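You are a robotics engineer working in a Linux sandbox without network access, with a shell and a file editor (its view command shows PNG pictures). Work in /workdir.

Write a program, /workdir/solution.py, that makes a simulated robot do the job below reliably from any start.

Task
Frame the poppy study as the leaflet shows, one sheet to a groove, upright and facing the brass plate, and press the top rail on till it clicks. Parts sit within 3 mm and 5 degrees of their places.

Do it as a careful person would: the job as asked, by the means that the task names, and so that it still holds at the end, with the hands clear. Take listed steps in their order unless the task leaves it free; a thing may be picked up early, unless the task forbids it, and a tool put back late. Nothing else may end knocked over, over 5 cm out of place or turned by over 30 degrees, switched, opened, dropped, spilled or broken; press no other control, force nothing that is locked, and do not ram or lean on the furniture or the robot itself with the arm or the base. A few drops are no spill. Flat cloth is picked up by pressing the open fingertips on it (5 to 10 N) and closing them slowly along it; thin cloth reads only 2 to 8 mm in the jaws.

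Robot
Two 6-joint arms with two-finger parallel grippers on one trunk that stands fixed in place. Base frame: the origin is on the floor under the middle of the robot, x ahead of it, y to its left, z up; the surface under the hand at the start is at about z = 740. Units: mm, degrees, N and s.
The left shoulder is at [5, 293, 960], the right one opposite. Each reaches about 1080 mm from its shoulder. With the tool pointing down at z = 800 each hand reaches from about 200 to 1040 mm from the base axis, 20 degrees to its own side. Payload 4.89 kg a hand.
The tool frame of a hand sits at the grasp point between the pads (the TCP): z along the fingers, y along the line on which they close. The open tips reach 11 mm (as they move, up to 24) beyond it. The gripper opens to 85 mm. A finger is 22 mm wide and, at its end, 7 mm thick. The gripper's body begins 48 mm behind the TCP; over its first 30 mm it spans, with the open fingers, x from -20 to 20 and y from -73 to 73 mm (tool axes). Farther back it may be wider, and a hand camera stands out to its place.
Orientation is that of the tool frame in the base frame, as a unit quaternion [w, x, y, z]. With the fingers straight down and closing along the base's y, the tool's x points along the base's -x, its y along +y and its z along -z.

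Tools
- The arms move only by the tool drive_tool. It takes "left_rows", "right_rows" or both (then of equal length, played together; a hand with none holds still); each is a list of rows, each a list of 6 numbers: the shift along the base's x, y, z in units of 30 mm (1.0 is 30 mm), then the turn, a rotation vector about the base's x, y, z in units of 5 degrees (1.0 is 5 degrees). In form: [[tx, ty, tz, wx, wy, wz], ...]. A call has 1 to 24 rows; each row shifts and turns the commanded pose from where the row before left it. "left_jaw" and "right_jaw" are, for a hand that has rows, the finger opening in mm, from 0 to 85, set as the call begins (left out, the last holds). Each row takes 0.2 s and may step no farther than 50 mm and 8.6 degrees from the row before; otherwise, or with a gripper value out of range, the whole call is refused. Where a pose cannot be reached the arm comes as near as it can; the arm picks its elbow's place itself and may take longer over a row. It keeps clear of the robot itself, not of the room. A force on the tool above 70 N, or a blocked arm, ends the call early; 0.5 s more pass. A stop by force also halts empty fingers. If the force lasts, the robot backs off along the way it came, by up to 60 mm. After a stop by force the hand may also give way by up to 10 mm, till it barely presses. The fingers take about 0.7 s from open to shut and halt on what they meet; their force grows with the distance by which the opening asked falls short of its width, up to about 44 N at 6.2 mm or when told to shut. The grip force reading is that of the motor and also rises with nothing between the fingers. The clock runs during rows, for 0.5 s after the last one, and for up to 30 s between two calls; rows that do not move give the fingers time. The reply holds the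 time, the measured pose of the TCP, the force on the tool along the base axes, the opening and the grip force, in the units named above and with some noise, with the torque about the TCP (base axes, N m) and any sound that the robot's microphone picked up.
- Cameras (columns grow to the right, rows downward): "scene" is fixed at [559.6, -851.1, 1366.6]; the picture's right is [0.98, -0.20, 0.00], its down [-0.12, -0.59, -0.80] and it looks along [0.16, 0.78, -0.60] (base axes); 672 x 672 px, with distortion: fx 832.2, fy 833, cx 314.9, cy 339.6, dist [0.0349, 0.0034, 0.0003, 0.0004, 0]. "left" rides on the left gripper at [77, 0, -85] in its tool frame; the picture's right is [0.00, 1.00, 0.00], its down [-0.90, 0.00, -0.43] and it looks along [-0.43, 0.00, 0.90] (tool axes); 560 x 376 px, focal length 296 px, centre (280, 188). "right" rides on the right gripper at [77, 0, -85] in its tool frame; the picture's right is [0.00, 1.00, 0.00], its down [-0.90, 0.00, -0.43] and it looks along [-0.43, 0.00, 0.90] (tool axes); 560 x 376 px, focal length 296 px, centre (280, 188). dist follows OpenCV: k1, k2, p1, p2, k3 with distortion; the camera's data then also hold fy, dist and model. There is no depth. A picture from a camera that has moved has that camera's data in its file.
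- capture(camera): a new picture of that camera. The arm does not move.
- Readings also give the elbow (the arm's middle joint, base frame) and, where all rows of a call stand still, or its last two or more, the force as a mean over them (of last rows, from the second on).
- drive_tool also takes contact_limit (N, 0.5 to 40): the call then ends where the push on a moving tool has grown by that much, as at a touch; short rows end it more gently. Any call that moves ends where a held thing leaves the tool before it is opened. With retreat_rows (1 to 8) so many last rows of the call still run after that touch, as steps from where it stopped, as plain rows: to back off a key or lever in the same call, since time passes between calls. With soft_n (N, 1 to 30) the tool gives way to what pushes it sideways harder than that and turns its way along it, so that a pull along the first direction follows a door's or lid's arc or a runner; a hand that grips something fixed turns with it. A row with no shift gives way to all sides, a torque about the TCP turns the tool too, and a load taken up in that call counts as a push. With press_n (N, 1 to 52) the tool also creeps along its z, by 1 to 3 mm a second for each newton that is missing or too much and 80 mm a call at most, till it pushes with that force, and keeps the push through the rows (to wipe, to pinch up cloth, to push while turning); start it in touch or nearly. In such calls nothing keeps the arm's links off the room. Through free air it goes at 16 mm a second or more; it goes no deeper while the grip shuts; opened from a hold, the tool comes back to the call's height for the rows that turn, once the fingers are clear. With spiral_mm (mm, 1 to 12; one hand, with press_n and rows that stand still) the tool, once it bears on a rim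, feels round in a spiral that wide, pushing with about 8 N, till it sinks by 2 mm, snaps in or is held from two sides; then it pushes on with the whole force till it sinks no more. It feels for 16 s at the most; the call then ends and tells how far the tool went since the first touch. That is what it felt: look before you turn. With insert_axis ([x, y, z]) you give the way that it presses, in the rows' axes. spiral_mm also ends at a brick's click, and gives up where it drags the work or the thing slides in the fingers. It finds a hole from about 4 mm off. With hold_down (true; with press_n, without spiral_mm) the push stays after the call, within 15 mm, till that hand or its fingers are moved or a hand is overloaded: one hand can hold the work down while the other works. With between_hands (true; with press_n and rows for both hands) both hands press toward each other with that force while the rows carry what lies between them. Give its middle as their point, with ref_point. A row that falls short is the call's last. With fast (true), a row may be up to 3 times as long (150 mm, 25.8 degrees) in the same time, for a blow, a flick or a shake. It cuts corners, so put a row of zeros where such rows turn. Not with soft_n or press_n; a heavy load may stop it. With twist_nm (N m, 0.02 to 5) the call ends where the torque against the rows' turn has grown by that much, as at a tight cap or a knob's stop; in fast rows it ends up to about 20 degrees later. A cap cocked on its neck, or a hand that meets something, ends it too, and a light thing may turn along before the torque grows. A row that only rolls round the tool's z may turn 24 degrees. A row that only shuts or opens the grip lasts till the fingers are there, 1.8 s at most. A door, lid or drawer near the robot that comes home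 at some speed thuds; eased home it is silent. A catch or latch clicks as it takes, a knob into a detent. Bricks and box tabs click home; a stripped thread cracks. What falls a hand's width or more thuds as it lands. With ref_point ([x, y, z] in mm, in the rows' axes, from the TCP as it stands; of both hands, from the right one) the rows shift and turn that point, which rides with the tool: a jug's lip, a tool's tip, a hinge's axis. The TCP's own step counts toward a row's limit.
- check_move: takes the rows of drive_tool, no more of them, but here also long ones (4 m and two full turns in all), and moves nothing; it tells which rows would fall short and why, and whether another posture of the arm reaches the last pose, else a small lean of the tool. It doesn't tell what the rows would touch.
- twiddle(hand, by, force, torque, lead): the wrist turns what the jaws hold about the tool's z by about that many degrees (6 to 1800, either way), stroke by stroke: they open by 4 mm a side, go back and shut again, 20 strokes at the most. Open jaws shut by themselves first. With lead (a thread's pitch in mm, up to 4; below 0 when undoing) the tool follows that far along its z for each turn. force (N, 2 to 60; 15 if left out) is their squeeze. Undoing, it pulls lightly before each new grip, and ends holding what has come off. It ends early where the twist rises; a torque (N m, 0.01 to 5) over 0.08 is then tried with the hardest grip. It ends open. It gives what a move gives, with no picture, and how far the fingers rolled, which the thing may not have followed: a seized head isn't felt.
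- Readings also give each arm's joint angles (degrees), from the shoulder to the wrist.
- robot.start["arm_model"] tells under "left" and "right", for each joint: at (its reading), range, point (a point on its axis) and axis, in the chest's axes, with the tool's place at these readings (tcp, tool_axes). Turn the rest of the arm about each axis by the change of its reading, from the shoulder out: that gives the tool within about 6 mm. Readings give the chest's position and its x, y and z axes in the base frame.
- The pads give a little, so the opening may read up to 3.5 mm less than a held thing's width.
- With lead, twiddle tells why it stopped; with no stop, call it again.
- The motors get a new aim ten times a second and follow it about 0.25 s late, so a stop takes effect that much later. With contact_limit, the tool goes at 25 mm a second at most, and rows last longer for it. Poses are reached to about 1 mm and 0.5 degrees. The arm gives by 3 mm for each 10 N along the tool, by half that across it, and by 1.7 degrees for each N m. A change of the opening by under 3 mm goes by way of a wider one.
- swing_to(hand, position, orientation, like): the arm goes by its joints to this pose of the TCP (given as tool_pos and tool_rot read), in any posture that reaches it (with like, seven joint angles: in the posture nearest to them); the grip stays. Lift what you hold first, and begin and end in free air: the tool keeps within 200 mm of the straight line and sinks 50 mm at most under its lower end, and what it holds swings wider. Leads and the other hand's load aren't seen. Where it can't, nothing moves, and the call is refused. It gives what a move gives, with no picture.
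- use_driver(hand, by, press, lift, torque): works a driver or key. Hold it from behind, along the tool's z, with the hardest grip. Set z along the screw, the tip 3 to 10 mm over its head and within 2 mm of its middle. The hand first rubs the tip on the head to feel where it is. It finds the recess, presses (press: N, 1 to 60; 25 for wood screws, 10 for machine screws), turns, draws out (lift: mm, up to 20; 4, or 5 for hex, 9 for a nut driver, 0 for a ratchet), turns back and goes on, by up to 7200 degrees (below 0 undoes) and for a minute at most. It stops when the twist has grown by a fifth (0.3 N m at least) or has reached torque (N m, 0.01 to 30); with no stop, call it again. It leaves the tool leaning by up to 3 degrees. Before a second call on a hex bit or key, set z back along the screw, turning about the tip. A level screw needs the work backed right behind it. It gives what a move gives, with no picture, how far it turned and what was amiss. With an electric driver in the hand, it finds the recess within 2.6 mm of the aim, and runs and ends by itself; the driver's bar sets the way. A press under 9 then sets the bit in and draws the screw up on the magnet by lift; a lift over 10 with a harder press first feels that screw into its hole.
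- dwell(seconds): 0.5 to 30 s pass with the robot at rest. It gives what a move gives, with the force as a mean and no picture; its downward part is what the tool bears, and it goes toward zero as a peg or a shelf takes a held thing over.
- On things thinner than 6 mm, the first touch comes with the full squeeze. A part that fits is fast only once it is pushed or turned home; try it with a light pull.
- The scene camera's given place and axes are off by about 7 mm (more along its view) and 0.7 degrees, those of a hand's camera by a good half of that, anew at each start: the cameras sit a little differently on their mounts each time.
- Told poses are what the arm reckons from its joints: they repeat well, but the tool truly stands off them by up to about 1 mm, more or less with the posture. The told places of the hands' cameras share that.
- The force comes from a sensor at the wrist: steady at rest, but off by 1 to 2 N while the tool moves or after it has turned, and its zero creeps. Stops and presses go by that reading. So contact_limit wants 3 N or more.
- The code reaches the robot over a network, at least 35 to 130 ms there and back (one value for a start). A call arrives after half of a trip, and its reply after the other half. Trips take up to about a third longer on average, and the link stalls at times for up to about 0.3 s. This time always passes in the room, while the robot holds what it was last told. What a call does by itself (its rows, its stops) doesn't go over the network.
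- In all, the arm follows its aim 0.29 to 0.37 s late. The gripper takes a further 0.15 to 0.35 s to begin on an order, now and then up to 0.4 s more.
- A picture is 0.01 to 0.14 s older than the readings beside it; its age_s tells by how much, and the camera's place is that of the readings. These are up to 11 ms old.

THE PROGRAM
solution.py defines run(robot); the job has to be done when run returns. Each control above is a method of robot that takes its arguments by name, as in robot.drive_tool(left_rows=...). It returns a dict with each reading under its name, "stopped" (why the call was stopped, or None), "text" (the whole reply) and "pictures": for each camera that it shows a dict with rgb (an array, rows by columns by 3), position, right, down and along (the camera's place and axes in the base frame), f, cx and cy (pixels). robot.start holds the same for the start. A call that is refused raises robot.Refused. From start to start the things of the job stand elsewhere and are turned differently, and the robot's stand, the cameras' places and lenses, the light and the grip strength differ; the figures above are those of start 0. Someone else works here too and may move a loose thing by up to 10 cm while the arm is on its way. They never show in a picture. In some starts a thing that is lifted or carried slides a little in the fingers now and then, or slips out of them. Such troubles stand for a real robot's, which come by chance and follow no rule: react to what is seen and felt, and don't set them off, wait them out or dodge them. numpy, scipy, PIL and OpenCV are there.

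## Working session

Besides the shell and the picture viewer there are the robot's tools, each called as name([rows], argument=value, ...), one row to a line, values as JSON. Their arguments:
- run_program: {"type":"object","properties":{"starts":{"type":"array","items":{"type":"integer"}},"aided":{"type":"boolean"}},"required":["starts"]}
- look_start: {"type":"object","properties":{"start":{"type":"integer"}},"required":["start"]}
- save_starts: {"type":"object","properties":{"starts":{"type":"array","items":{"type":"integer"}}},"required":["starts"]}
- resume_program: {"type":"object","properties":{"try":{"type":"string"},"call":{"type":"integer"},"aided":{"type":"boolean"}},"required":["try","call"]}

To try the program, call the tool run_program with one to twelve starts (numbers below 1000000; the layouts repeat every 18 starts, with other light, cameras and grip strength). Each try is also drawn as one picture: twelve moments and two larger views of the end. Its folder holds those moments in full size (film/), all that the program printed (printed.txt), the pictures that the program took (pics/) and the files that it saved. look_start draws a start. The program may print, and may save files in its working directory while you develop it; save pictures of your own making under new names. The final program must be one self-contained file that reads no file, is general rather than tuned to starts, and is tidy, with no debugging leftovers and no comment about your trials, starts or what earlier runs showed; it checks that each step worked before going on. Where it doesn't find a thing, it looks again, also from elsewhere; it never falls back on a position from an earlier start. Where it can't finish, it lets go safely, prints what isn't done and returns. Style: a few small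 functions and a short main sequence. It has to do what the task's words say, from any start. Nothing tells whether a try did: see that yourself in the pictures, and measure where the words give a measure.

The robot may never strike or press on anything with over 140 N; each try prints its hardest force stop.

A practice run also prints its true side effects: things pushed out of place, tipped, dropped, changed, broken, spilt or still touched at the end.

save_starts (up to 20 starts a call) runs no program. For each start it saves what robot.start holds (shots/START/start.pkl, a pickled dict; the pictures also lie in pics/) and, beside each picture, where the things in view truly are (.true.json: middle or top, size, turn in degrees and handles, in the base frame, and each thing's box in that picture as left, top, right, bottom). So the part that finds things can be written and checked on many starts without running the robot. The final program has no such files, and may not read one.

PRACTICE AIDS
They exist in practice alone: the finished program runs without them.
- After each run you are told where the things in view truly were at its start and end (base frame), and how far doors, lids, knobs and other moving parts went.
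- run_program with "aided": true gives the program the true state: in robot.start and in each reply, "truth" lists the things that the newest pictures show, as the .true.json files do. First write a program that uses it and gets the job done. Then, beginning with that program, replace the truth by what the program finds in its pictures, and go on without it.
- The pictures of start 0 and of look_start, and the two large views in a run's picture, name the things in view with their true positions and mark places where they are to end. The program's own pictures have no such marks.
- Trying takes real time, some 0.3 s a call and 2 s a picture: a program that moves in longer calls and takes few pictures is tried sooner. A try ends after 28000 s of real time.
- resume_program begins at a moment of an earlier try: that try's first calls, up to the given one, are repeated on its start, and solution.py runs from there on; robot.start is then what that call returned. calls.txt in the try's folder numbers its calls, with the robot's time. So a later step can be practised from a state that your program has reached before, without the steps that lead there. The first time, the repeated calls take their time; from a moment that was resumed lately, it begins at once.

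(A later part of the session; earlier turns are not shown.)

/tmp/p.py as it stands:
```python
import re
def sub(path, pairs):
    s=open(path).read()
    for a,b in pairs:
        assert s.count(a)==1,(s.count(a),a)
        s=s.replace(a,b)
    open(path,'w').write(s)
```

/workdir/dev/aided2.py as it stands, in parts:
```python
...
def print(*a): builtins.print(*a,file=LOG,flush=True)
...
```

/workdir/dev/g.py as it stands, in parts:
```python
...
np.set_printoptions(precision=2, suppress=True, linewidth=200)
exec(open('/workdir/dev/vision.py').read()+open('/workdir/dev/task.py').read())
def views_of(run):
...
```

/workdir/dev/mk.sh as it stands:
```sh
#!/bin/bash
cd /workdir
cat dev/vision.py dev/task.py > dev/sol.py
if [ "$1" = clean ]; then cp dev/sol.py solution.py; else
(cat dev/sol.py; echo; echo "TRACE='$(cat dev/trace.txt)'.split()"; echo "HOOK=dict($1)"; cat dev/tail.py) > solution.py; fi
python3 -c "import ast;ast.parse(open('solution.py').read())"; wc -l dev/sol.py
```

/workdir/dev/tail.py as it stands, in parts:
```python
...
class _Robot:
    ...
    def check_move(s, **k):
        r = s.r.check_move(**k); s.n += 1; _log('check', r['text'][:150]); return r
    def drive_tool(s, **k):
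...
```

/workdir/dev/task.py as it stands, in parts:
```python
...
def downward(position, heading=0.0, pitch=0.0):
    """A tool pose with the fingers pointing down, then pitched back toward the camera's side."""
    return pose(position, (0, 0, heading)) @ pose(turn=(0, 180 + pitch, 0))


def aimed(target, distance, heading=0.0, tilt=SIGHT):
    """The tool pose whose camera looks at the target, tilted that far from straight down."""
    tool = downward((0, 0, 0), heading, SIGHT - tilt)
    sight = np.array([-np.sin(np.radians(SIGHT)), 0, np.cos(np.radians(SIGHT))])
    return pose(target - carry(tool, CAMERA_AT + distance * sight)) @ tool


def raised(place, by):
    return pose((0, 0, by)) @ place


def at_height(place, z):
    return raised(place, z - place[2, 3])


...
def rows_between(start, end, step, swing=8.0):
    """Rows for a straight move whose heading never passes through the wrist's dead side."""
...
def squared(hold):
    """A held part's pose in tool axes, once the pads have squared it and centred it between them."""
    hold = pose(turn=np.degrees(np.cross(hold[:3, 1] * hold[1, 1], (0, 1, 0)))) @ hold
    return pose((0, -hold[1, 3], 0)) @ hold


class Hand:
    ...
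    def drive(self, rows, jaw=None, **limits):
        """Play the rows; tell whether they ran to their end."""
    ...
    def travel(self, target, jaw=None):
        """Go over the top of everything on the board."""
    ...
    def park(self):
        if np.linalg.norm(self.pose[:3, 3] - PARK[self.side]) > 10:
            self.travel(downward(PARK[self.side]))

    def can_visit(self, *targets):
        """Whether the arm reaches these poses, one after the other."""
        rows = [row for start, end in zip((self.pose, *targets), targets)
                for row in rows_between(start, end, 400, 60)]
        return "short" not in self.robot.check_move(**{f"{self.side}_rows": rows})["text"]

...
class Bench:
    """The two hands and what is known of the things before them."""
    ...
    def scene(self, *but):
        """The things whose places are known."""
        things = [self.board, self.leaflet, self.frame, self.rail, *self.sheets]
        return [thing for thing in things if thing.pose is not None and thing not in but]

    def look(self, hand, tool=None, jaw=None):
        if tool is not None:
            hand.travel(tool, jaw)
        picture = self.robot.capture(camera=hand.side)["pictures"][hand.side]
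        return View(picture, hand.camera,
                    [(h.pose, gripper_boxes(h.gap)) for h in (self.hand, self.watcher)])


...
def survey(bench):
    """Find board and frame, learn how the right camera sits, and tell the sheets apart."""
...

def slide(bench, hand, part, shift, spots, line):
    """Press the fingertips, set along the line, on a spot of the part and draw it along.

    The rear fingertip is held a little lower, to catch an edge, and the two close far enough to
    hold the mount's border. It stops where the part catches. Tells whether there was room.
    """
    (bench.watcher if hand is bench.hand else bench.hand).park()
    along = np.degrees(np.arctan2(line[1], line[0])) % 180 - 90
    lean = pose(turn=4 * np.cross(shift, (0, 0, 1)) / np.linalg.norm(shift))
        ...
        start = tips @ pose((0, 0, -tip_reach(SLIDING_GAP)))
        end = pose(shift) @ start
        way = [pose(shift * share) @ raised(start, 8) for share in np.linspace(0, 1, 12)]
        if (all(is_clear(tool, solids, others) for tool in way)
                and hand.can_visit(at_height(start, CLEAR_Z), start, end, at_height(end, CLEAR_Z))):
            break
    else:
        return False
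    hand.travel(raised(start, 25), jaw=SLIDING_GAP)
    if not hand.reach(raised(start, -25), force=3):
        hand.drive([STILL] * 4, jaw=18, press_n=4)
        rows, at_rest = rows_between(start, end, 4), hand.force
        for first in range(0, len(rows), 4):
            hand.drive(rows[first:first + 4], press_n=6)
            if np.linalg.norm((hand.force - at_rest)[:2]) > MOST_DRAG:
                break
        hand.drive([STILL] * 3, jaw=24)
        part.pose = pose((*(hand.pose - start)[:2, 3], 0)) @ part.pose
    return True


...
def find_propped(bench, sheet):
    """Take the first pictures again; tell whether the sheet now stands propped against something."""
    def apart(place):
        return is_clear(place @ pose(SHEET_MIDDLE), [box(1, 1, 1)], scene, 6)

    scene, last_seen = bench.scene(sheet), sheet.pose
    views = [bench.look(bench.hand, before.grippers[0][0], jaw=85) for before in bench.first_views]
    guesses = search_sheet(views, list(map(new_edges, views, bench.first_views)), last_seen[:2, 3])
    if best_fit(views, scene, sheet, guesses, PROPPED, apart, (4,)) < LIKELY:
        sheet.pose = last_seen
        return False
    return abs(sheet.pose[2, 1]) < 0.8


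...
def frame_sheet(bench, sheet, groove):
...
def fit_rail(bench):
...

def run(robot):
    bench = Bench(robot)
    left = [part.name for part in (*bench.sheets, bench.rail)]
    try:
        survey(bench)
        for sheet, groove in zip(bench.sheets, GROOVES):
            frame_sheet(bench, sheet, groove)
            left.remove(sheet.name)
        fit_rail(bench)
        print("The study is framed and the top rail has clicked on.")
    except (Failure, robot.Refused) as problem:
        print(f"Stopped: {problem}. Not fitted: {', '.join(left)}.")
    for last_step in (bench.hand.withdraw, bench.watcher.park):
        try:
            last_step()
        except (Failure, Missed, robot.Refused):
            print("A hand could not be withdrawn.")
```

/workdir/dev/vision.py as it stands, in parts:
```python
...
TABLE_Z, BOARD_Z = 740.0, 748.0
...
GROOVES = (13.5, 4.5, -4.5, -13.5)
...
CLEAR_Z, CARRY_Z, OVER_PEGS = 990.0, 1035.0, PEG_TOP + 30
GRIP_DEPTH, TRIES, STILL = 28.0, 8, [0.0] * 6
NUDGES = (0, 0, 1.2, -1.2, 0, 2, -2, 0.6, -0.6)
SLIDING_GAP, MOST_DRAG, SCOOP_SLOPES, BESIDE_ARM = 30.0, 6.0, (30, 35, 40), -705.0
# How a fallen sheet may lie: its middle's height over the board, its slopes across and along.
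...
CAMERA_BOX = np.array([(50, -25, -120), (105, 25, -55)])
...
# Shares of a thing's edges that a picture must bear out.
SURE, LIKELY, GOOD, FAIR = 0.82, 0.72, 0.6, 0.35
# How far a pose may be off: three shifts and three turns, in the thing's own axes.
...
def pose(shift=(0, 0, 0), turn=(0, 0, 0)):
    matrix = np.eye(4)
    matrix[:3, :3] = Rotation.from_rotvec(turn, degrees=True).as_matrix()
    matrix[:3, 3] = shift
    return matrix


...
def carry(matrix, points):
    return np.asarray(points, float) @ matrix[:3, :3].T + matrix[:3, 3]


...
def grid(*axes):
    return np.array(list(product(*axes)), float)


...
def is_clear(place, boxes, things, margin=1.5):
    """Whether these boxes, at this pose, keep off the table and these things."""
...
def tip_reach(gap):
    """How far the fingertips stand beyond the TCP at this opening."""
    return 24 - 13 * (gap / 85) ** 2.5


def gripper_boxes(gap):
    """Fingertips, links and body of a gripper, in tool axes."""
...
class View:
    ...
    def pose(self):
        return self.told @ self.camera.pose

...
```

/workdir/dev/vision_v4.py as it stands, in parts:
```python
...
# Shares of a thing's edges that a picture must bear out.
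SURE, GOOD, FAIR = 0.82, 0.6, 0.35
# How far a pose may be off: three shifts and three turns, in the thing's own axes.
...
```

run_program(starts=[101,102,103,104,105,106])

```text
start 101: the program ran to its end; ended at 287 s after 167 calls; force stops 0; side effects: none; picture: runs/055_start101/film.png
truly, at the start (base frame, mm): box frame middle [703.0, -281.0, 822.0], turned -173.0 degrees; glass pane middle [645.0, -69.0, 803.0], turned -89.0 degrees; window mount middle [765.0, -477.0, 803.0], turned -89.0 degrees; poppy study middle [651.0, -479.0, 803.0], turned -89.0 degrees; backing board middle [755.0, -67.0, 803.0], turned -89.0 degrees; top rail middle [553.0, -111.0, 756.0], turned 93.0 degrees; framing board middle [693.0, -273.0, 753.0], turned -89.0 degrees
truly, at the end (base frame, mm): box frame middle [704.0, -281.0, 822.0], turned -173.0 degrees; glass pane middle [703.0, -267.0, 830.0], turned -173.0 degrees; window mount middle [704.0, -276.0, 830.0], turned -173.0 degrees; poppy study middle [705.0, -285.0, 830.0], turned -173.0 degrees; backing board middle [706.0, -294.0, 830.0], turned -173.0 degrees; top rail middle [704.0, -281.0, 896.0], turned -173.0 degrees; framing board middle [693.0, -273.0, 753.0], turned -89.0 degrees; frame leaflet middle [992.0, -372.0, 873.0], turned -99.0 degrees
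The study is framed and the top rail has clicked on.

start 102: the program ran to its end; ended at 314 s after 165 calls; force stops 0; side effects: none; picture: runs/055_start102/film.png
truly, at the start (base frame, mm): box frame middle [774.0, -234.0, 822.0], turned -88.0 degrees; glass pane middle [682.0, -32.0, 803.0], turned -88.0 degrees; window mount middle [810.0, -438.0, 803.0], turned -88.0 degrees; poppy study middle [697.0, -442.0, 803.0], turned -88.0 degrees; backing board middle [792.0, -28.0, 803.0], turned -88.0 degrees; top rail middle [599.0, -250.0, 757.0], turned -74.0 degrees; yellow painting shirt middle [721.0, 385.0, 764.0], its own corners (two of the hem, then the upper outer ends) [[697.0, 412.0, 741.0], [684.0, 365.0, 742.0], [746.0, 294.0, 741.0], [626.0, 463.0, 743.0]], the middle of its top edge [724.0, 426.0, 741.0], 25% lying open
truly, at the end (base frame, mm): box frame middle [774.0, -234.0, 822.0], turned -88.0 degrees; glass pane middle [762.0, -235.0, 830.0], turned -88.0 degrees; window mount middle [770.0, -235.0, 830.0], turned -88.0 degrees; poppy study middle [779.0, -234.0, 830.0], turned -88.0 degrees; top rail middle [774.0, -234.0, 896.0], turned -88.0 degrees; framing board middle [734.0, -235.0, 753.0], turned -88.0 degrees; frame leaflet middle [1050.0, -305.0, 873.0], turned -106.0 degrees
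The study is framed and the top rail has clicked on.

start 103: the program ran to its end; ended at 291 s after 161 calls; force stops 0; side effects: none; picture: runs/055_start103/film.png
truly, at the start (base frame, mm): box frame middle [722.0, -250.0, 822.0], turned -90.0 degrees; glass pane middle [637.0, -45.0, 803.0], turned -90.0 degrees; window mount middle [751.0, -455.0, 803.0], turned -90.0 degrees; poppy study middle [637.0, -455.0, 803.0], turned -90.0 degrees; backing board middle [747.0, -45.0, 803.0], turned -90.0 degrees; top rail middle [557.0, -383.0, 757.0], turned 109.0 degrees; framing board middle [682.0, -250.0, 753.0], turned -90.0 degrees
truly, at the end (base frame, mm): box frame middle [722.0, -250.0, 822.0], turned -90.0 degrees; glass pane middle [709.0, -251.0, 830.0], turned -90.0 degrees; window mount middle [718.0, -250.0, 830.0], turned -90.0 degrees; poppy study middle [727.0, -250.0, 830.0], turned -90.0 degrees; top rail middle [722.0, -250.0, 896.0], turned 90.0 degrees; framing board middle [682.0, -250.0, 753.0], turned -90.0 degrees; frame leaflet middle [954.0, -184.0, 873.0], turned -98.0 degrees
The study is framed and the top rail has clicked on.

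start 104: the program ran to its end; ended at 305 s after 172 calls; force stops 0; side effects: none; picture: runs/055_start104/film.png
truly, at the start (base frame, mm): box frame middle [722.0, -200.0, 822.0], turned -90.0 degrees; glass pane middle [637.0, 5.0, 803.0], turned -90.0 degrees; window mount middle [751.0, -405.0, 803.0], turned -90.0 degrees; poppy study middle [637.0, -405.0, 803.0], turned -90.0 degrees; backing board middle [747.0, 5.0, 803.0], turned -90.0 degrees; top rail middle [574.0, -221.0, 757.0], turned 57.0 degrees; framing board middle [682.0, -200.0, 753.0], turned -90.0 degrees
truly, at the end (base frame, mm): box frame middle [722.0, -200.0, 822.0], turned -90.0 degrees; glass pane middle [708.0, -200.0, 830.0], turned -90.0 degrees; window mount middle [718.0, -200.0, 830.0], turned -90.0 degrees; poppy study middle [726.0, -199.0, 830.0], turned -90.0 degrees; top rail middle [722.0, -200.0, 896.0], turned -90.0 degrees; framing board middle [682.0, -200.0, 753.0], turned -90.0 degrees; frame leaflet middle [990.0, -301.0, 873.0], turned -96.0 degrees
The study is framed and the top rail has clicked on.

start 105: the program ran to its end; ended at 306 s after 172 calls; force stops 0; side effects: none; picture: runs/055_start105/film.png
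truly, at the start (base frame, mm): box frame middle [770.0, -236.0, 822.0], turned -88.0 degrees; glass pane middle [678.0, -35.0, 803.0], turned -88.0 degrees; window mount middle [806.0, -440.0, 803.0], turned -88.0 degrees; poppy study middle [693.0, -444.0, 803.0], turned -88.0 degrees; backing board middle [788.0, -30.0, 803.0], turned -88.0 degrees; top rail middle [630.0, -323.0, 757.0], turned 86.0 degrees; framing board middle [730.0, -238.0, 753.0], turned -88.0 degrees
truly, at the end (base frame, mm): box frame middle [770.0, -236.0, 822.0], turned -88.0 degrees; glass pane middle [756.0, -237.0, 830.0], turned -88.0 degrees; window mount middle [765.0, -236.0, 830.0], turned -88.0 degrees; poppy study middle [774.0, -237.0, 830.0], turned -88.0 degrees; top rail middle [770.0, -236.0, 896.0], turned 92.0 degrees; framing board middle [730.0, -238.0, 753.0], turned -88.0 degrees; frame leaflet middle [1030.0, -251.0, 873.0], turned -89.0 degrees
The study is framed and the top rail has clicked on.

start 106: the program ran to its end; ended at 308 s after 173 calls; force stops 0; side effects: none; picture: runs/055_start106/film.png
truly, at the start (base frame, mm): box frame middle [725.0, -235.0, 822.0], turned -88.0 degrees; glass pane middle [634.0, -32.0, 803.0], turned -88.0 degrees; window mount middle [759.0, -439.0, 803.0], turned -88.0 degrees; poppy study middle [645.0, -442.0, 803.0], turned -88.0 degrees; backing board middle [744.0, -29.0, 803.0], turned -88.0 degrees; top rail middle [605.0, -238.0, 757.0], turned -88.0 degrees; framing board middle [685.0, -236.0, 753.0], turned -88.0 degrees
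truly, at the end (base frame, mm): box frame middle [724.0, -235.0, 822.0], turned -88.0 degrees; glass pane middle [711.0, -235.0, 830.0], turned -88.0 degrees; window mount middle [720.0, -235.0, 830.0], turned -88.0 degrees; poppy study middle [729.0, -235.0, 830.0], turned -88.0 degrees; top rail middle [724.0, -235.0, 896.0], turned -88.0 degrees; framing board middle [685.0, -236.0, 753.0], turned -88.0 degrees; frame leaflet middle [976.0, -179.0, 873.0], turned -79.0 degrees
The study is framed and the top rail has clicked on.
```

```bash
cd /workdir; cp solution.py dev/solution_055.py; cat > /tmp/ends.py <<'E'
import cv2,numpy as np,sys,glob
fs=sorted(glob.glob(f'/workdir/runs/{sys.argv[1]}_*'))
ims=[]
for f in fs:
    im=cv2.imread(sorted(glob.glob(f+'/film/*.png'))[-1])
    h,w=im.shape[:2]; im=cv2.resize(im[h//4:h*7//8,w//6:w*5//6],(400,375),interpolation=cv2.INTER_AREA)
    cv2.putText(im,f.split('start')[-1],(5,22),0,.8,(0,0,255),2); ims.append(im)
n=3 if len(ims)<=6 else 4
while len(ims)%n: ims.append(ims[0]*0)
cv2.imwrite('/workdir/v/a.png',np.vstack([np.hstack(ims[i:i+n]) for i in range(0,len(ims),n)]))
E
python3 /tmp/ends.py 055; ls runs/055_start101 runs/055_start101/film; sed -n 35p dev/vision.py; sed -n '304p;466p' dev/task.py
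```

```text
runs/055_start101:
calls.txt
film
film.png
pics
printed.txt
solution.py

runs/055_start101/film:
00_0s.png
01_18s.png
02_40s.png
03_58s.png
04_81s.png
05_97s.png
06_129s.png
07_153s.png
08_180s.png
09_212s.png
10_251s.png
11_287s.png
LIES = [(-6, 0, 0), (22, 0, 0), (10, -14, 0), (10, 14, 0), (38, -19, 0), (38, 19, 0), (12, 0, -15), (12, 0, 15)]
    guesses = [hand.pose @ squared(hand.hold) @ pose(slide) for slide in grid((0, -25, 25), (0,), (0, -8, -16))]
    views = [bench.look(bench.hand, aimed((x - before, y, TABLE_Z), 400, tilt=8)) for before in (130, 110, 75)]
```

View /workdir/v/a.png

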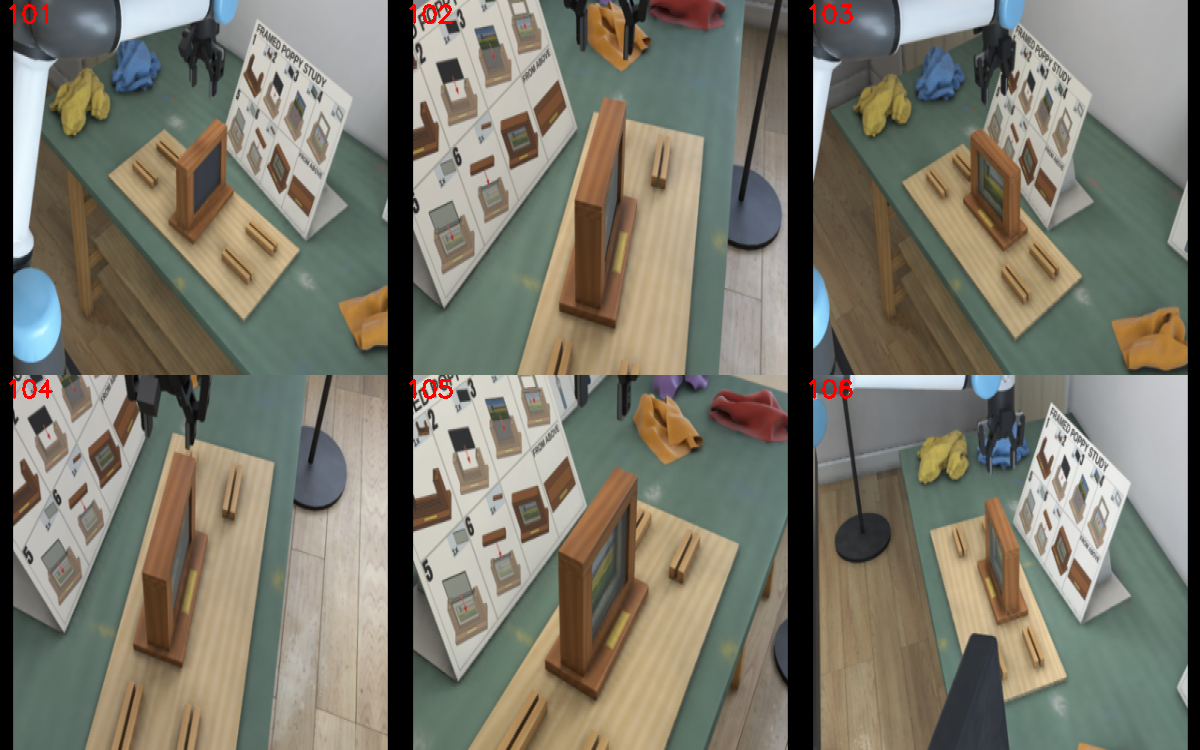

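```bash
cd /workdir; cat > /tmp/e1.py <<'E'
import sys; sys.path.insert(0,'/tmp')
from p import sub
sub('/workdir/dev/vision.py',[
('''LIES = [(-6, 0, 0), (22, 0, 0), (10, -14, 0), (10, 14, 0), (38, -19, 0), (38, 19, 0), (12, 0, -15), (12, 0, 15)]''',
'''LIES = [(-6, 0, 0), (22, 0, 0), (10, -14, 0), (10, 14, 0),
        (38, -19, 0), (38, 19, 0), (12, 0, -15), (12, 0, 15)]'''),
])
s=open('/workdir/dev/task.py').read()
old=s[s.index('def slide(bench'):s.index('    hand.travel(raised(start, 25), jaw=SLIDING_GAP)')]
new='''def plan_slide(bench, hand, part, shift, spots, line):
    """A tool pose with room to slide the part: fingertips on one of the spots, set along the line.

    The rear fingertip is held a little lower, to catch an edge.
    """
    along = np.degrees(np.arctan2(line[1], line[0])) % 180 - 90
    lean = pose(turn=4 * np.cross(shift, (0, 0, 1)) / np.linalg.norm(shift))
    solids, others = [*gripper_boxes(SLIDING_GAP), CAMERA_BOX], bench.scene(part, bench.board)
    headings = np.clip((along, along - 180 * np.sign(along)), -175, 175)
    for spot, pitch, heading in product(spots, (0, 20, -25), headings):
        tips = pose(carry(part.pose, spot)) @ lean @ downward((0, 0, 0), heading, pitch)
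        start = tips @ pose((0, 0, -tip_reach(SLIDING_GAP)))
        end = pose(shift) @ start
        way = [pose(shift * share) @ raised(start, 8) for share in np.linspace(0, 1, 12)]
        if (all(is_clear(tool, solids, others) for tool in way)
                and hand.can_visit(at_height(start, CLEAR_Z), start, end, at_height(end, CLEAR_Z))):
            return start
    return None


def slide(bench, hand, part, shift, spots, line):
    """Press the fingertips on the part and draw it along, unless it catches; tell whether there was room.

    The fingers close far enough to hold the mount's border.
    """
    (bench.watcher if hand is bench.hand else bench.hand).park()
    if (start := plan_slide(bench, hand, part, shift, spots, line)) is None:
        return False
'''
sub('/workdir/dev/task.py',[(old,new),
('''rows_between(start, end, 4), hand.force''','''rows_between(start, pose(shift) @ start, 4), hand.force'''),
('''    guesses = [hand.pose @ squared(hand.hold) @ pose(slide) for slide in grid((0, -25, 25), (0,), (0, -8, -16))]''',
'''    guesses = [hand.pose @ squared(hand.hold) @ pose(slip)
               for slip in grid((0, -25, 25), (0,), (0, -8, -16))]'''),
('''    views = [bench.look(bench.hand, aimed((x - before, y, TABLE_Z), 400, tilt=8)) for before in (130, 110, 75)]''',
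'''    views = [bench.look(bench.hand, aimed((x - before, y, TABLE_Z), 400, tilt=8))
             for before in (130, 110, 75)]'''),
(s[s.index('def run(robot):'):],'''# ---------------------------------------------------------------- the job

def clear_hands(bench):
    for step in (bench.hand.withdraw, bench.watcher.park):
        try:
            step()
        except (Failure, Missed, bench.robot.Refused):
            print("A hand could not be withdrawn.")


def run(robot):
    bench = Bench(robot)
    to_fit = [part.name for part in (*bench.sheets, bench.rail)]
    try:
        survey(bench)
        for sheet, groove in zip(bench.sheets, GROOVES):
            frame_sheet(bench, sheet, groove)
            to_fit.remove(sheet.name)
        fit_rail(bench)
        print("The study is framed and the top rail has clicked on.")
    except (Failure, robot.Refused) as problem:
        print(f"Stopped: {problem}. Not fitted: {', '.join(to_fit)}.")
    finally:
        clear_hands(bench)
''')])
E
python3 /tmp/e1.py; dev/mk.sh "backing=-1,window=1"; awk 'length>110' dev/sol.py | wc -l
```

```text
1276 dev/sol.py
0
```

run_program(starts=[5,7,13], aided=true)

```text
start 5: the program ran to its end; ended at 580 s after 337 calls; force stops 0; side effects: none; picture: runs/056_start5/film.png
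truly, at the start (base frame, mm): box frame middle [704.0, -253.0, 822.0], turned 165.0 degrees; glass pane middle [647.0, -3.0, 803.0], turned -91.0 degrees; window mount middle [750.0, -415.0, 803.0], turned -91.0 degrees; poppy study middle [637.0, -413.0, 803.0], turned -91.0 degrees; backing board middle [757.0, -5.0, 803.0], turned -91.0 degrees; top rail middle [607.0, -45.0, 757.0], turned 88.0 degrees; framing board middle [687.0, -209.0, 753.0], turned -91.0 degrees
truly, at the end (base frame, mm): box frame middle [704.0, -253.0, 822.0], turned 165.0 degrees; glass pane middle [708.0, -241.0, 830.0], turned 165.0 degrees; window mount middle [706.0, -249.0, 830.0], turned 165.0 degrees; poppy study middle [703.0, -258.0, 830.0], turned 165.0 degrees; backing board middle [700.0, -266.0, 830.0], turned 165.0 degrees; top rail middle [704.0, -253.0, 896.0], turned 166.0 degrees; framing board middle [687.0, -209.0, 753.0], turned -91.0 degrees; frame leaflet middle [983.0, -293.0, 873.0], turned -87.0 degrees
The study is framed and the top rail has clicked on.

start 7: the program ran to its end; ended at 789 s after 471 calls; force stops 0; side effects: none; picture: runs/056_start7/film.png
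truly, at the start (base frame, mm): box frame middle [772.0, -250.0, 822.0], turned -90.0 degrees; glass pane middle [687.0, -45.0, 803.0], turned -90.0 degrees; window mount middle [801.0, -455.0, 803.0], turned -90.0 degrees; poppy study middle [687.0, -455.0, 803.0], turned -90.0 degrees; backing board middle [797.0, -45.0, 803.0], turned -90.0 degrees; top rail middle [612.0, -182.0, 757.0], turned -70.0 degrees; framing board middle [732.0, -250.0, 753.0], turned -90.0 degrees
truly, at the end (base frame, mm): box frame middle [776.0, -281.0, 822.0], turned -91.0 degrees; glass pane middle [762.0, -281.0, 830.0], turned -91.0 degrees; window mount middle [772.0, -281.0, 830.0], turned -91.0 degrees; poppy study middle [781.0, -281.0, 830.0], turned -91.0 degrees; top rail middle [776.0, -281.0, 896.0], turned 89.0 degrees; framing board middle [736.0, -281.0, 753.0], turned -91.0 degrees; frame leaflet middle [1022.0, -297.0, 873.0], turned -97.0 degrees
The study is framed and the top rail has clicked on.

start 13: the program ran to its end; ended at 772 s after 464 calls; force stops 0; side effects: none; picture: runs/056_start13/film.png
truly, at the start (base frame, mm): box frame middle [722.0, -250.0, 822.0], turned -90.0 degrees; glass pane middle [637.0, -45.0, 803.0], turned -90.0 degrees; window mount middle [751.0, -455.0, 803.0], turned -90.0 degrees; poppy study middle [637.0, -455.0, 803.0], turned -90.0 degrees; backing board middle [747.0, -45.0, 803.0], turned -90.0 degrees; top rail middle [557.0, -383.0, 757.0], turned 109.0 degrees; framing board middle [682.0, -250.0, 753.0], turned -90.0 degrees
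truly, at the end (base frame, mm): box frame middle [722.0, -249.0, 822.0], turned -90.0 degrees; glass pane middle [708.0, -250.0, 830.0], turned -90.0 degrees; window mount middle [717.0, -249.0, 830.0], turned -90.0 degrees; poppy study middle [726.0, -250.0, 830.0], turned -90.0 degrees; top rail middle [722.0, -249.0, 896.0], turned 90.0 degrees; framing board middle [682.0, -250.0, 753.0], turned -90.0 degrees; frame leaflet middle [954.0, -184.0, 873.0], turned -98.0 degrees
The study is framed and the top rail has clicked on.
```

```bash
cd /workdir; dev/mk.sh clean; python3 dev/fin.py 056
```

```text
1276 dev/sol.py
056_start5 ba  0.5  13.6 z830 y0 t0 | po -0.3   5.1 z830 y0 t0 | wi -0.9  -4.4 z830 y0 t0 | gl -0.8 -12.6 z830 y0 t0 | to  0.0  -0.0 z896 y1 t0 fallen1 bump2 spiral1
056_start7 ba  0.8  14.0 z830 y0 t0 | po -0.1   5.0 z830 y0 t0 | wi  0.1  -4.0 z830 y0 t180 | gl  0.2 -14.0 z830 y0 t0 | to -0.0   0.0 z896 y180 t0 fallen2 moved1
056_start13 ba  1.0  13.0 z830 y0 t0 | po  1.0   4.0 z830 y0 t0 | wi -0.0  -5.0 z830 y0 t180 | gl  1.0 -14.0 z830 y0 t0 | to  0.0   0.0 z896 y180 t0 fallen2 bump1
```

```bash
cd /workdir; grep -v 'view \|fit \[.*cam\|check\|duster' runs/056_start7/log.txt | grep '#\|framing board (\|window mount (\|backing board (\|== slide' | grep -B14 -A3 'framing board (' | sed -n '6,70p' | cut -c1-135
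```

```text
  #4 7.7 r [731.0, -260.2, 1119.2] -0.1 F [0.2, 0.9, 0.9] gap 85.1 0.1   
--
   #270 434.9 r [633.4, -461.9, 1042.3] -0.0 F [2.3, -0.6, 3.3] gap 84.8 0.1   
   #272 436.1 r [668.1, -461.7, 1042.5] -0.1 F [3.3, -0.2, 3.4] gap 84.8 0.0   
  == slide window mount
   #276 439.0 r [839.1, -452.5, 989.7] -7.5 F [2.1, -0.6, 2.6] gap 30.4 0.0 {'right_jaw': 30.0}  
   #277 440.9 r [839.0, -453.6, 806.6] -7.6 F [2.5, -0.7, 3.0] gap 30.4 0.1 {'right_jaw': 30.0}  
   #278 443.3 r [838.7, -452.8, 772.8] -7.6 F [0.1, 0.0, 0.7] gap 30.4 0.1 {'contact_limit': 3} STOP  the force on the tool changed by 
   #279 445.2 r [838.5, -452.9, 772.9] -7.5 F [-1.4, 2.4, 4.0] gap 18.4 1.1 {'press_n': 4, 'right_jaw': 18}  
   #280 446.8 r [838.9, -467.8, 772.9] -7.6 F [-1.3, 4.0, 4.7] gap 18.7 1.9 {'press_n': 6}  
   #281 448.3 r [838.8, -483.9, 772.8] -7.6 F [-0.4, 4.8, 5.1] gap 18.7 1.8 {'press_n': 6}  
   #282 449.8 r [839.2, -499.5, 772.9] -7.6 F [-0.5, 6.6, 5.7] gap 18.4 0.1 {'press_n': 6}  
         * window mount ([839.0, -464.0, 758.0], -96.0, 105, [742.0, 774.0])
   #283 451.3 r [839.2, -514.4, 772.8] -7.6 F [-0.9, 7.8, 3.8] gap 19.6 0.0 {'press_n': 6}  
         * window mount ([840.0, -471.0, 758.0], -96.0, 106, [741.0, 775.0])
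         * backing board ([787.0, -257.0, 830.0], -90.0, 0, [775.0, 885.0])
         * framing board ([733.0, -256.0, 753.0], -90.0, 0, [740.0, 766.0])
   #284 452.8 r [839.5, -533.3, 773.0] -7.5 F [0.6, 2.2, 3.8] gap 20.3 0.2 {'press_n': 6}  
         * window mount ([840.0, -478.0, 758.0], -96.0, 105, [742.0, 774.0])
         * backing board ([788.0, -264.0, 830.0], -90.0, 0, [775.0, 885.0])
         * framing board ([735.0, -263.0, 753.0], -90.0, 0, [740.0, 766.0])
   #285 454.3 r [838.9, -544.8, 772.6] -7.5 F [-0.4, 11.5, 5.2] gap 20.3 0.5 {'press_n': 6}  
         * window mount ([840.0, -486.0, 758.0], -97.0, 105, [742.0, 774.0])
         * backing board ([789.0, -272.0, 830.0], -91.0, 0, [775.0, 885.0])
         * framing board ([736.0, -271.0, 753.0], -91.0, 0, [740.0, 766.0])
   #286 456.6 r [839.2, -542.8, 773.0] -7.7 F [-0.7, 5.6, 0.5] gap 25.6 0.0 {'right_jaw': 24}  
         * window mount ([840.0, -487.0, 758.0], -97.0, 106, [741.0, 775.0])
   #287 458.8 r [838.7, -548.8, 987.6] -7.2 F [0.4, -0.3, -0.6] gap 23.9 0.2   
         * window mount ([836.0, -504.0, 759.0], -101.0, 106, [740.0, 778.0])
         * backing board ([790.0, -282.0, 830.0], -91.0, 0, [775.0, 885.0])
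         * framing board ([736.0, -281.0, 753.0], -91.0, 0, [740.0, 766.0])
   #288 459.9 r [839.4, -542.9, 989.7] -7.7 F [0.7, 0.0, -0.5] gap 23.9 0.0   
   #289 462.2 r [635.3, -544.5, 1120.2] -0.2 F [0.8, 0.7, -0.1] gap 23.9 0.1   
   #291 464.0 r [760.9, -543.8, 1119.3] -0.2 F [0.1, 0.4, 0.4] gap 23.9 0.0   
```

```bash
cd /workdir; cat > /tmp/e1.py <<'E'
import sys; sys.path.insert(0,'/tmp')
from p import sub
sub('/workdir/dev/task.py',[('''        hand.drive([STILL] * 4, jaw=18, press_n=4)
        rows, at_rest = rows_between(start, pose(shift) @ start, 4), hand.force
''','''        rows, unloaded = rows_between(start, pose(shift) @ start, 4), hand.force
        hand.drive([STILL] * 4, jaw=18, press_n=4)
'''),('(hand.force - at_rest)','(hand.force - unloaded)')])
sub('/workdir/dev/vision.py',[('BESIDE_ARM = 30.0, 6.0,','BESIDE_ARM = 30.0, 6.5,')])
E
python3 /tmp/e1.py; dev/mk.sh "poppy=-1,window=1"
```

```text
1276 dev/sol.py
```

run_program(starts=[7,2], aided=true)

```text
start 7: the program ran to its end; ended at 391 s after 225 calls; force stops 0; side effects: none; picture: runs/057_start7/film.png
truly, at the start (base frame, mm): box frame middle [772.0, -250.0, 822.0], turned -90.0 degrees; glass pane middle [687.0, -45.0, 803.0], turned -90.0 degrees; window mount middle [801.0, -455.0, 803.0], turned -90.0 degrees; poppy study middle [687.0, -455.0, 803.0], turned -90.0 degrees; backing board middle [797.0, -45.0, 803.0], turned -90.0 degrees; top rail middle [612.0, -182.0, 757.0], turned -70.0 degrees; framing board middle [732.0, -250.0, 753.0], turned -90.0 degrees
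truly, at the end (base frame, mm): box frame middle [772.0, -250.0, 822.0], turned -90.0 degrees; glass pane middle [687.0, -45.0, 803.0], turned -90.0 degrees; window mount middle [837.0, -461.0, 758.0], turned -97.0 degrees; poppy study middle [777.0, -250.0, 830.0], turned -90.0 degrees; backing board middle [786.0, -250.0, 830.0], turned -90.0 degrees; top rail middle [612.0, -182.0, 757.0], turned -70.0 degrees; framing board middle [732.0, -250.0, 753.0], turned -90.0 degrees; frame leaflet middle [1017.0, -295.0, 873.0], turned -99.0 degrees
Stopped: there is no room to grip the fallen window mount. Not fitted: window mount, glass pane, top rail.

start 2: the program ran to its end; ended at 722 s after 400 calls; force stops 0; side effects: bf rail is still touched; picture: runs/057_start2/film.png
truly, at the start (base frame, mm): box frame middle [767.0, -309.0, 822.0], turned -91.0 degrees; glass pane middle [686.0, -103.0, 803.0], turned -91.0 degrees; window mount middle [793.0, -514.0, 803.0], turned -91.0 degrees; poppy study middle [679.0, -513.0, 803.0], turned -91.0 degrees; backing board middle [796.0, -104.0, 803.0], turned -91.0 degrees; top rail middle [624.0, -83.0, 757.0], turned 79.0 degrees; framing board middle [727.0, -308.0, 753.0], turned -91.0 degrees
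truly, at the end (base frame, mm): box frame middle [767.0, -309.0, 822.0], turned -91.0 degrees; glass pane middle [754.0, -309.0, 830.0], turned -91.0 degrees; window mount middle [762.0, -308.0, 830.0], turned -91.0 degrees; poppy study middle [772.0, -310.0, 830.0], turned -91.0 degrees; backing board middle [781.0, -309.0, 830.0], turned -91.0 degrees; top rail middle [768.0, -310.0, 929.0], turned -91.0 degrees; framing board middle [727.0, -308.0, 753.0], turned -91.0 degrees; frame leaflet middle [1036.0, -385.0, 873.0], turned -85.0 degrees
Stopped: the right hand cannot get to [ 767. -252.  924.]. Not fitted: top rail.
A hand could not be withdrawn.
```

```bash
cd /workdir; dev/mk.sh clean; python3 dev/fin.py 057
```

```text
1276 dev/sol.py
057_start2 ba -0.2  14.0 z830 y0 t0 | po  0.9   5.0 z830 y0 t0 | wi -0.9  -5.0 z830 y0 t0 | gl  0.2 -13.0 z830 y0 t0 | to  1.0   1.0 z929 y0 t1 missed8 fallen3 reboard3
057_start7 ba  0.0  14.0 z830 y0 t0 | po  0.0   5.0 z830 y0 t0 | wi 211.0  65.0 z758 y-7 t106 | gl -205.0 -85.0 z803 y0 t0 | to -68.0 -160.0 z757 y20 t0 fallen2 reboard3
```

```bash
cd /workdir; awk '/== fit_rail/,0' runs/057_start2/log.txt | grep -v 'view \|fit \[.*cam\|duster\|fit \[.*framing' | cut -c1-200 | tail -75; grep -A12 'find_propped window' runs/057_start7/log.txt | grep best_fit
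```

```text
   #357 646.3 r [632.5, -162.7, 771.3] -98.5 F [0.0, 0.4, -0.1] gap 62.4 0.0 {'contact_limit': 5.0}  
   #358 648.6 r [632.4, -162.7, 771.3] -98.8 F [-0.7, -0.2, 0.3] gap 44.0 22.4 {'right_jaw': 0}  
         * top rail ([641.0, -107.0, 758.0], 81.0, 0, [748.0, 767.0])
  == lift_rail
   #359 650.8 r [632.6, -162.9, 886.9] -98.8 F [0.2, -0.3, 0.0] gap 0.0 18.7  STOP  the held thing left the tool; the commanded  
         * top rail ([640.0, -110.0, 757.0], 81.0, 0, [748.0, 767.0])
   !! lift_rail Missed()
  !! pick_rail Missed()
 #360 652.8 r [632.7, -162.8, 886.2] -98.8 F [0.0, -0.2, -0.1] gap 17.9 0.0 {'right_jaw': 18.0}  
 == pick_rail
  == find_frame
   #361 654.3 r [632.6, -162.8, 990.3] -98.8 F [0.1, 0.6, -0.5] gap 17.9 0.1   
   #362 657.9 r [635.2, -309.7, 1120.2] 0.1 F [-4.6, -4.8, -0.6] gap 17.9 0.0   
   #364 659.7 r [760.5, -310.2, 1119.4] 0.1 F [-5.1, -4.9, -0.1] gap 17.9 0.0   
   best_fit [94, 95] 26 0.90 box frame mid[ 767.66 -310.06  817.91] yaw -90.93 tilt[-0. -0.]
  #366 664.3 r [576.5, -108.7, 1120.4] 0.0 F [-4.3, -5.3, -0.2] gap 17.9 0.1   
  #368 666.2 r [706.1, -110.0, 1118.5] 0.1 F [-5.1, -5.1, 0.2] gap 17.9 0.0   
  best_fit [96, 97] 39 0.97 top rail mid[ 640.2  -110.93  756.61] yaw -98.52 tilt[-0.11  0.27]
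  #370 670.5 r [611.3, -136.1, 990.8] 40.7 F [-7.0, -7.1, 0.5] gap 62.4 0.1 {'right_jaw': 62}  
  #371 671.9 r [610.2, -135.4, 937.5] 40.7 F [-7.6, -7.3, 0.8] gap 62.4 0.1 {'right_jaw': 62}  
  #373 673.3 r [610.6, -135.8, 989.6] 40.7 F [-7.8, -7.5, 0.4] gap 62.4 0.0   
  #374 675.5 r [640.6, -111.6, 990.8] 81.4 F [-9.0, -9.3, 0.5] gap 62.4 0.0   
  #375 676.8 r [639.9, -110.9, 930.7] 81.4 F [-8.8, -9.4, 0.6] gap 62.4 0.1   
  best_fit [98, 99] 3 0.96 top rail mid[ 640.35 -111.06  756.95] yaw -98.55 tilt[-0.69  0.  ]
  == take top rail
   #377 678.5 r [639.9, -110.8, 989.6] 81.3 F [-9.3, -9.3, 0.1] gap 62.4 0.0   
   #378 684.0 r [632.5, -165.8, 989.7] -98.3 F [-0.5, 0.5, 0.1] gap 62.4 0.0 {'right_jaw': 62}  
   #379 686.0 r [633.2, -165.9, 816.0] -98.6 F [-0.4, 0.3, 0.1] gap 62.4 0.0 {'right_jaw': 62}  
   best_fit [100] 1 0.99 top rail mid[ 639.57 -110.93  756.96] yaw -98.55 tilt[-0.69  0.  ]
   #381 688.7 r [632.9, -166.2, 771.0] -98.6 F [0.0, -0.4, 0.0] gap 62.4 0.1 {'contact_limit': 5.0}  
   #382 691.0 r [632.8, -166.1, 771.0] -98.6 F [-0.6, -0.5, 0.6] gap 44.0 22.9 {'right_jaw': 0}  
         * top rail ([641.0, -110.0, 758.0], 82.0, 0, [748.0, 767.0])
  == lift_rail
   #383 693.8 r [632.4, -166.2, 941.2] -98.6 F [-0.2, 0.0, -1.4] gap 44.0 23.4   
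         * top rail ([640.0, -110.0, 928.0], 82.0, 0, [918.0, 937.0])
 == press_rail
  == line_up top rail
   #384 695.0 r [632.2, -166.5, 949.4] -98.6 F [-0.1, -0.6, -1.5] gap 44.0 22.6   
         * top rail ([640.0, -110.0, 936.0], 82.0, 0, [926.0, 946.0])
   #385 700.5 r [769.4, -254.9, 950.4] 88.9 F [-9.3, -9.9, -0.6] gap 44.0 22.4   
         * top rail ([768.0, -311.0, 937.0], -91.0, 1, [927.0, 947.0])
   #386 701.5 r [769.3, -254.9, 950.2] 88.7 F [-9.3, -10.0, -0.5] gap 44.0 22.5   
   == measure top rail
    #387 706.7 l [624.6, -244.9, 1052.5] -24.8 F [-1.4, 0.9, 0.7] gap 85.1 0.1   
          * top rail ([769.0, -311.0, 936.0], -91.0, 1, [926.0, 946.0])
    fit [101, 102] box frame mid[ 767.3  -309.96  817.9 ] yaw -90.90 tilt[0. 0.] [0.85 0.  ]
    support [101] box frame 0.85
    best_fit [101] 9 0.87 top rail mid[ 768.87 -312.5   936.  ] yaw 89.21 tilt[ 0.86 -0.08]
    fit [101, 102] box frame mid[ 766.69 -310.1   817.88] yaw -90.90 tilt[0. 0.] [0.85 0.  ]
    fit [101, 102] top rail mid[ 768.55 -312.54  935.95] yaw 89.30 tilt[ 0.84 -0.02] [0.85 0.81]
   -> measure True
   #390 708.7 r [768.0, -253.2, 942.4] 89.2 F [-9.2, -10.0, -0.8] gap 44.0 22.1   
         * top rail ([768.0, -310.0, 929.0], -91.0, 1, [919.0, 939.0])
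   #391 709.7 r [768.0, -253.2, 942.4] 89.2 F [0.1, 0.2, -1.1] gap 44.0 22.7 {'contact_limit': 5.0}  
         * top rail ([767.0, -310.0, 929.0], -91.0, 1, [919.0, 939.0])
   == measure top rail
    fit [103, 104] box frame mid[ 767.21 -310.03  817.87] yaw -90.88 tilt[0. 0.] [0.86 0.  ]
    support [103] box frame 0.86
    best_fit [103] 9 0.94 top rail mid[ 767.51 -310.92  928.91] yaw 89.17 tilt[0.35 0.07]
    fit [103, 104] box frame mid[ 766.68 -310.16  817.86] yaw -90.86 tilt[0. 0.] [0.86 0.  ]
    fit [103, 104] top rail mid[ 767.45 -310.98  928.72] yaw 89.25 tilt[0.39 0.16] [0.94 0.81]
   -> measure True
   misfit 18.62 [-0.84 -0.73 18.36  0.39  0.17  0.11]
   #394 711.5 r [768.0, -253.2, 942.4] 89.2 F [-0.1, 0.0, -1.0] gap 44.0 22.6   
   #395 712.4 r [768.0, -253.2, 942.4] 89.2 F [0.0, 0.2, -1.1] gap 44.0 23.0   
   !! line_up Failure('the right hand cannot get to [ 767. -252.  924.]')
  !! press_rail Failure('the right hand cannot get to [ 767. -252.  924.]')
 !! fit_rail Failure('the right hand cannot get to [ 767. -252.  924.]')
#396 713.4 r [768.0, -253.2, 942.4] 89.2 F [0.0, 0.0, -0.9] gap 44.0 22.7   
#397 714.4 r [768.0, -253.2, 942.4] 89.2 F [0.0, 0.2, -0.9] gap 44.0 23.1   
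#398 715.4 r [767.9, -253.2, 942.4] 89.2 F [-0.2, 0.1, -1.1] gap 44.0 22.5   
#399 716.3 r [768.0, -253.2, 942.4] 89.2 F [-0.2, 0.1, -0.9] gap 44.0 22.3   
#400 721.5 l [400.2, 559.4, 1100.4] -0.1 F [-0.2, -0.1, 0.0] gap 85.1 0.1   
      * top rail ([768.0, -310.0, 929.0], -91.0, 1, [919.0, 939.0])
cpu 75.584204421
   best_fit [52, 53, 54, 55] 30 0.76 window mount mid[ 809.22 -268.46  837.83] yaw -93.62 tilt[ 24.84 -95.45]
```

```bash
cd /workdir; cat > /tmp/e1.py <<'E'
import sys; sys.path.insert(0,'/tmp')
from p import sub
sub('/workdir/dev/task.py',[('''PROPPED, apart, (4,)) < LIKELY:''','''PROPPED, apart, (4,)) < SURE:''')])
sub('/workdir/dev/vision.py',[('''SURE, LIKELY, GOOD, FAIR = 0.82, 0.72, 0.6, 0.35''','''SURE, GOOD, FAIR = 0.82, 0.6, 0.35''')])
E
python3 /tmp/e1.py; sed -n '383,400p' runs/057_start2/calls.txt | cut -c1-160; grep -c 'held thing left' runs/057_start2/log.txt; cat > solution.py <<'E'
def run(robot):
    s = robot.start
    print({k: s[k] for k in s if 'joint' in k or 'elbow' in k or 'tool' in k})
    for name, row in (('down', [0, 0, -.6, 0, 0, 0]), ('up', [0, 0, .6, 0, 0, 0]), ('right', [0, -.6, 0, 0, 0, 0]), ('back', [.6, 0, 0, 0, 0, 0])):
        print(name, robot.check_move(right_rows=[row])['text'])
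    print(robot.drive_tool(right_rows=[[0, 0, .3, 0, 0, 0], [0] * 6])['text'])
    for k in range(3):
        r = robot.drive_tool(left_rows=[[-.6, .3, .4, 0, 0, 0], [0] * 6])
        print(r['left_tool_pos'], robot.check_move(right_rows=[[0, 0, -.6, 0, 0, 0]])['text'])
E
```

```text
383 693.8 s drive_tool
384 695.0 s drive_tool
385 700.5 s drive_tool
386 701.5 s drive_tool
387 706.7 s drive_tool
388 706.7 s capture
389 706.8 s capture
390 708.7 s drive_tool
391 709.7 s drive_tool
392 709.8 s capture
393 709.8 s capture
394 711.5 s drive_tool
395 712.4 s drive_tool
396 713.4 s drive_tool
397 714.4 s drive_tool
398 715.4 s drive_tool
399 716.3 s drive_tool
400 721.5 s drive_tool
5
```

resume_program(try="057_start2", call=393, aided=true)

```text
start 2: the program ran to its end; ended at 715 s after 11 calls; force stops 0; side effects: bf rail is still touched; picture: runs/058_start2/film.png
truly, at the start (base frame, mm): box frame middle [767.0, -309.0, 822.0], turned -91.0 degrees; glass pane middle [686.0, -103.0, 803.0], turned -91.0 degrees; window mount middle [793.0, -514.0, 803.0], turned -91.0 degrees; poppy study middle [679.0, -513.0, 803.0], turned -91.0 degrees; backing board middle [796.0, -104.0, 803.0], turned -91.0 degrees; top rail middle [624.0, -83.0, 757.0], turned 79.0 degrees; framing board middle [727.0, -308.0, 753.0], turned -91.0 degrees
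truly, at the end (base frame, mm): box frame middle [767.0, -309.0, 822.0], turned -91.0 degrees; glass pane middle [754.0, -309.0, 830.0], turned -91.0 degrees; window mount middle [762.0, -308.0, 830.0], turned -91.0 degrees; poppy study middle [772.0, -310.0, 830.0], turned -91.0 degrees; backing board middle [781.0, -309.0, 830.0], turned -91.0 degrees; top rail middle [767.0, -310.0, 938.0], turned -91.0 degrees; framing board middle [727.0, -308.0, 753.0], turned -91.0 degrees; frame leaflet middle [1036.0, -385.0, 873.0], turned -85.0 degrees
{'left_tool_pos': [625.3, -244.5, 1052.3], 'left_tool_rot': [0.334, 0.202, 0.918, -0.072], 'left_joint angles': [44.2, 39.2, 0.0, 67.7, 145.2, 102.4, 15.0], 'left_elbow': [247.2, 227.9, 1290.1], 'right_tool_pos': [768.1, -253.1, 942.5], 'right_tool_rot': [0.001, -0.702, 0.712, -0.003], 'right_joint angles': [2.7, 34.8, 0.0, 73.9, 108.9, 90.1, -86.6], 'right_elbow': [301.9, -401.9, 1309.0]}
down right hand would fall short: row 1 (row 1: the arm would meet the other arm; short by 18.0 mm and 0.0 degrees; no clear posture reaches the last pose from here; it does with the tool turned by [-10.0, 11.0, 0.0] degrees about the base axes)
up every row is in reach
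right every row is in reach
back every row is in reach
time_s: 711.3
left_tool_pos: [625.3, -244.5, 1052.3]
left_tool_rot: [0.334, 0.202, 0.918, -0.072]
left_wrist_force: [-1.1, 0.4, 0.2]
left_ft_torque: [-0.1, -0.11, -0.03]
left_finger_gap: 85.1
left_finger_force: 0.0
left_joint angles: [44.2, 39.2, 0.0, 67.7, 145.2, 102.4, 15.0]
left_elbow: [247.2, 227.9, 1290.1]
right_tool_pos: [768.1, -253.2, 951.3]
right_tool_rot: [0.001, -0.702, 0.712, -0.003]
right_wrist_force: [-0.4, 0.0, -1.3]
right_ft_torque: [0.05, -0.05, -0.02]
right_finger_gap: 44.0
right_finger_force: 22.4
right_joint angles: [2.7, 34.4, 0.0, 73.1, 107.8, 90.1, -86.6]
right_elbow: [299.0, -402.3, 1311.1]
right joints allow a turn about the tool's z of: [260.0, -80.0]
chest position: [0.2, 0.1, 959.9]
chest axes: [[1.0, 0.0, 0.0], [0.0, 1.0, 0.0], [0.0, 0.0, 1.0]]
[607.3, -235.7, 1064.6] every row is in reach
[589.7, -227.5, 1076.5] every row is in reach
[571.7, -218.0, 1088.5] every row is in reach
```

```bash
cd /workdir; dev/mk.sh clean
```

```text
1276 dev/sol.py
```

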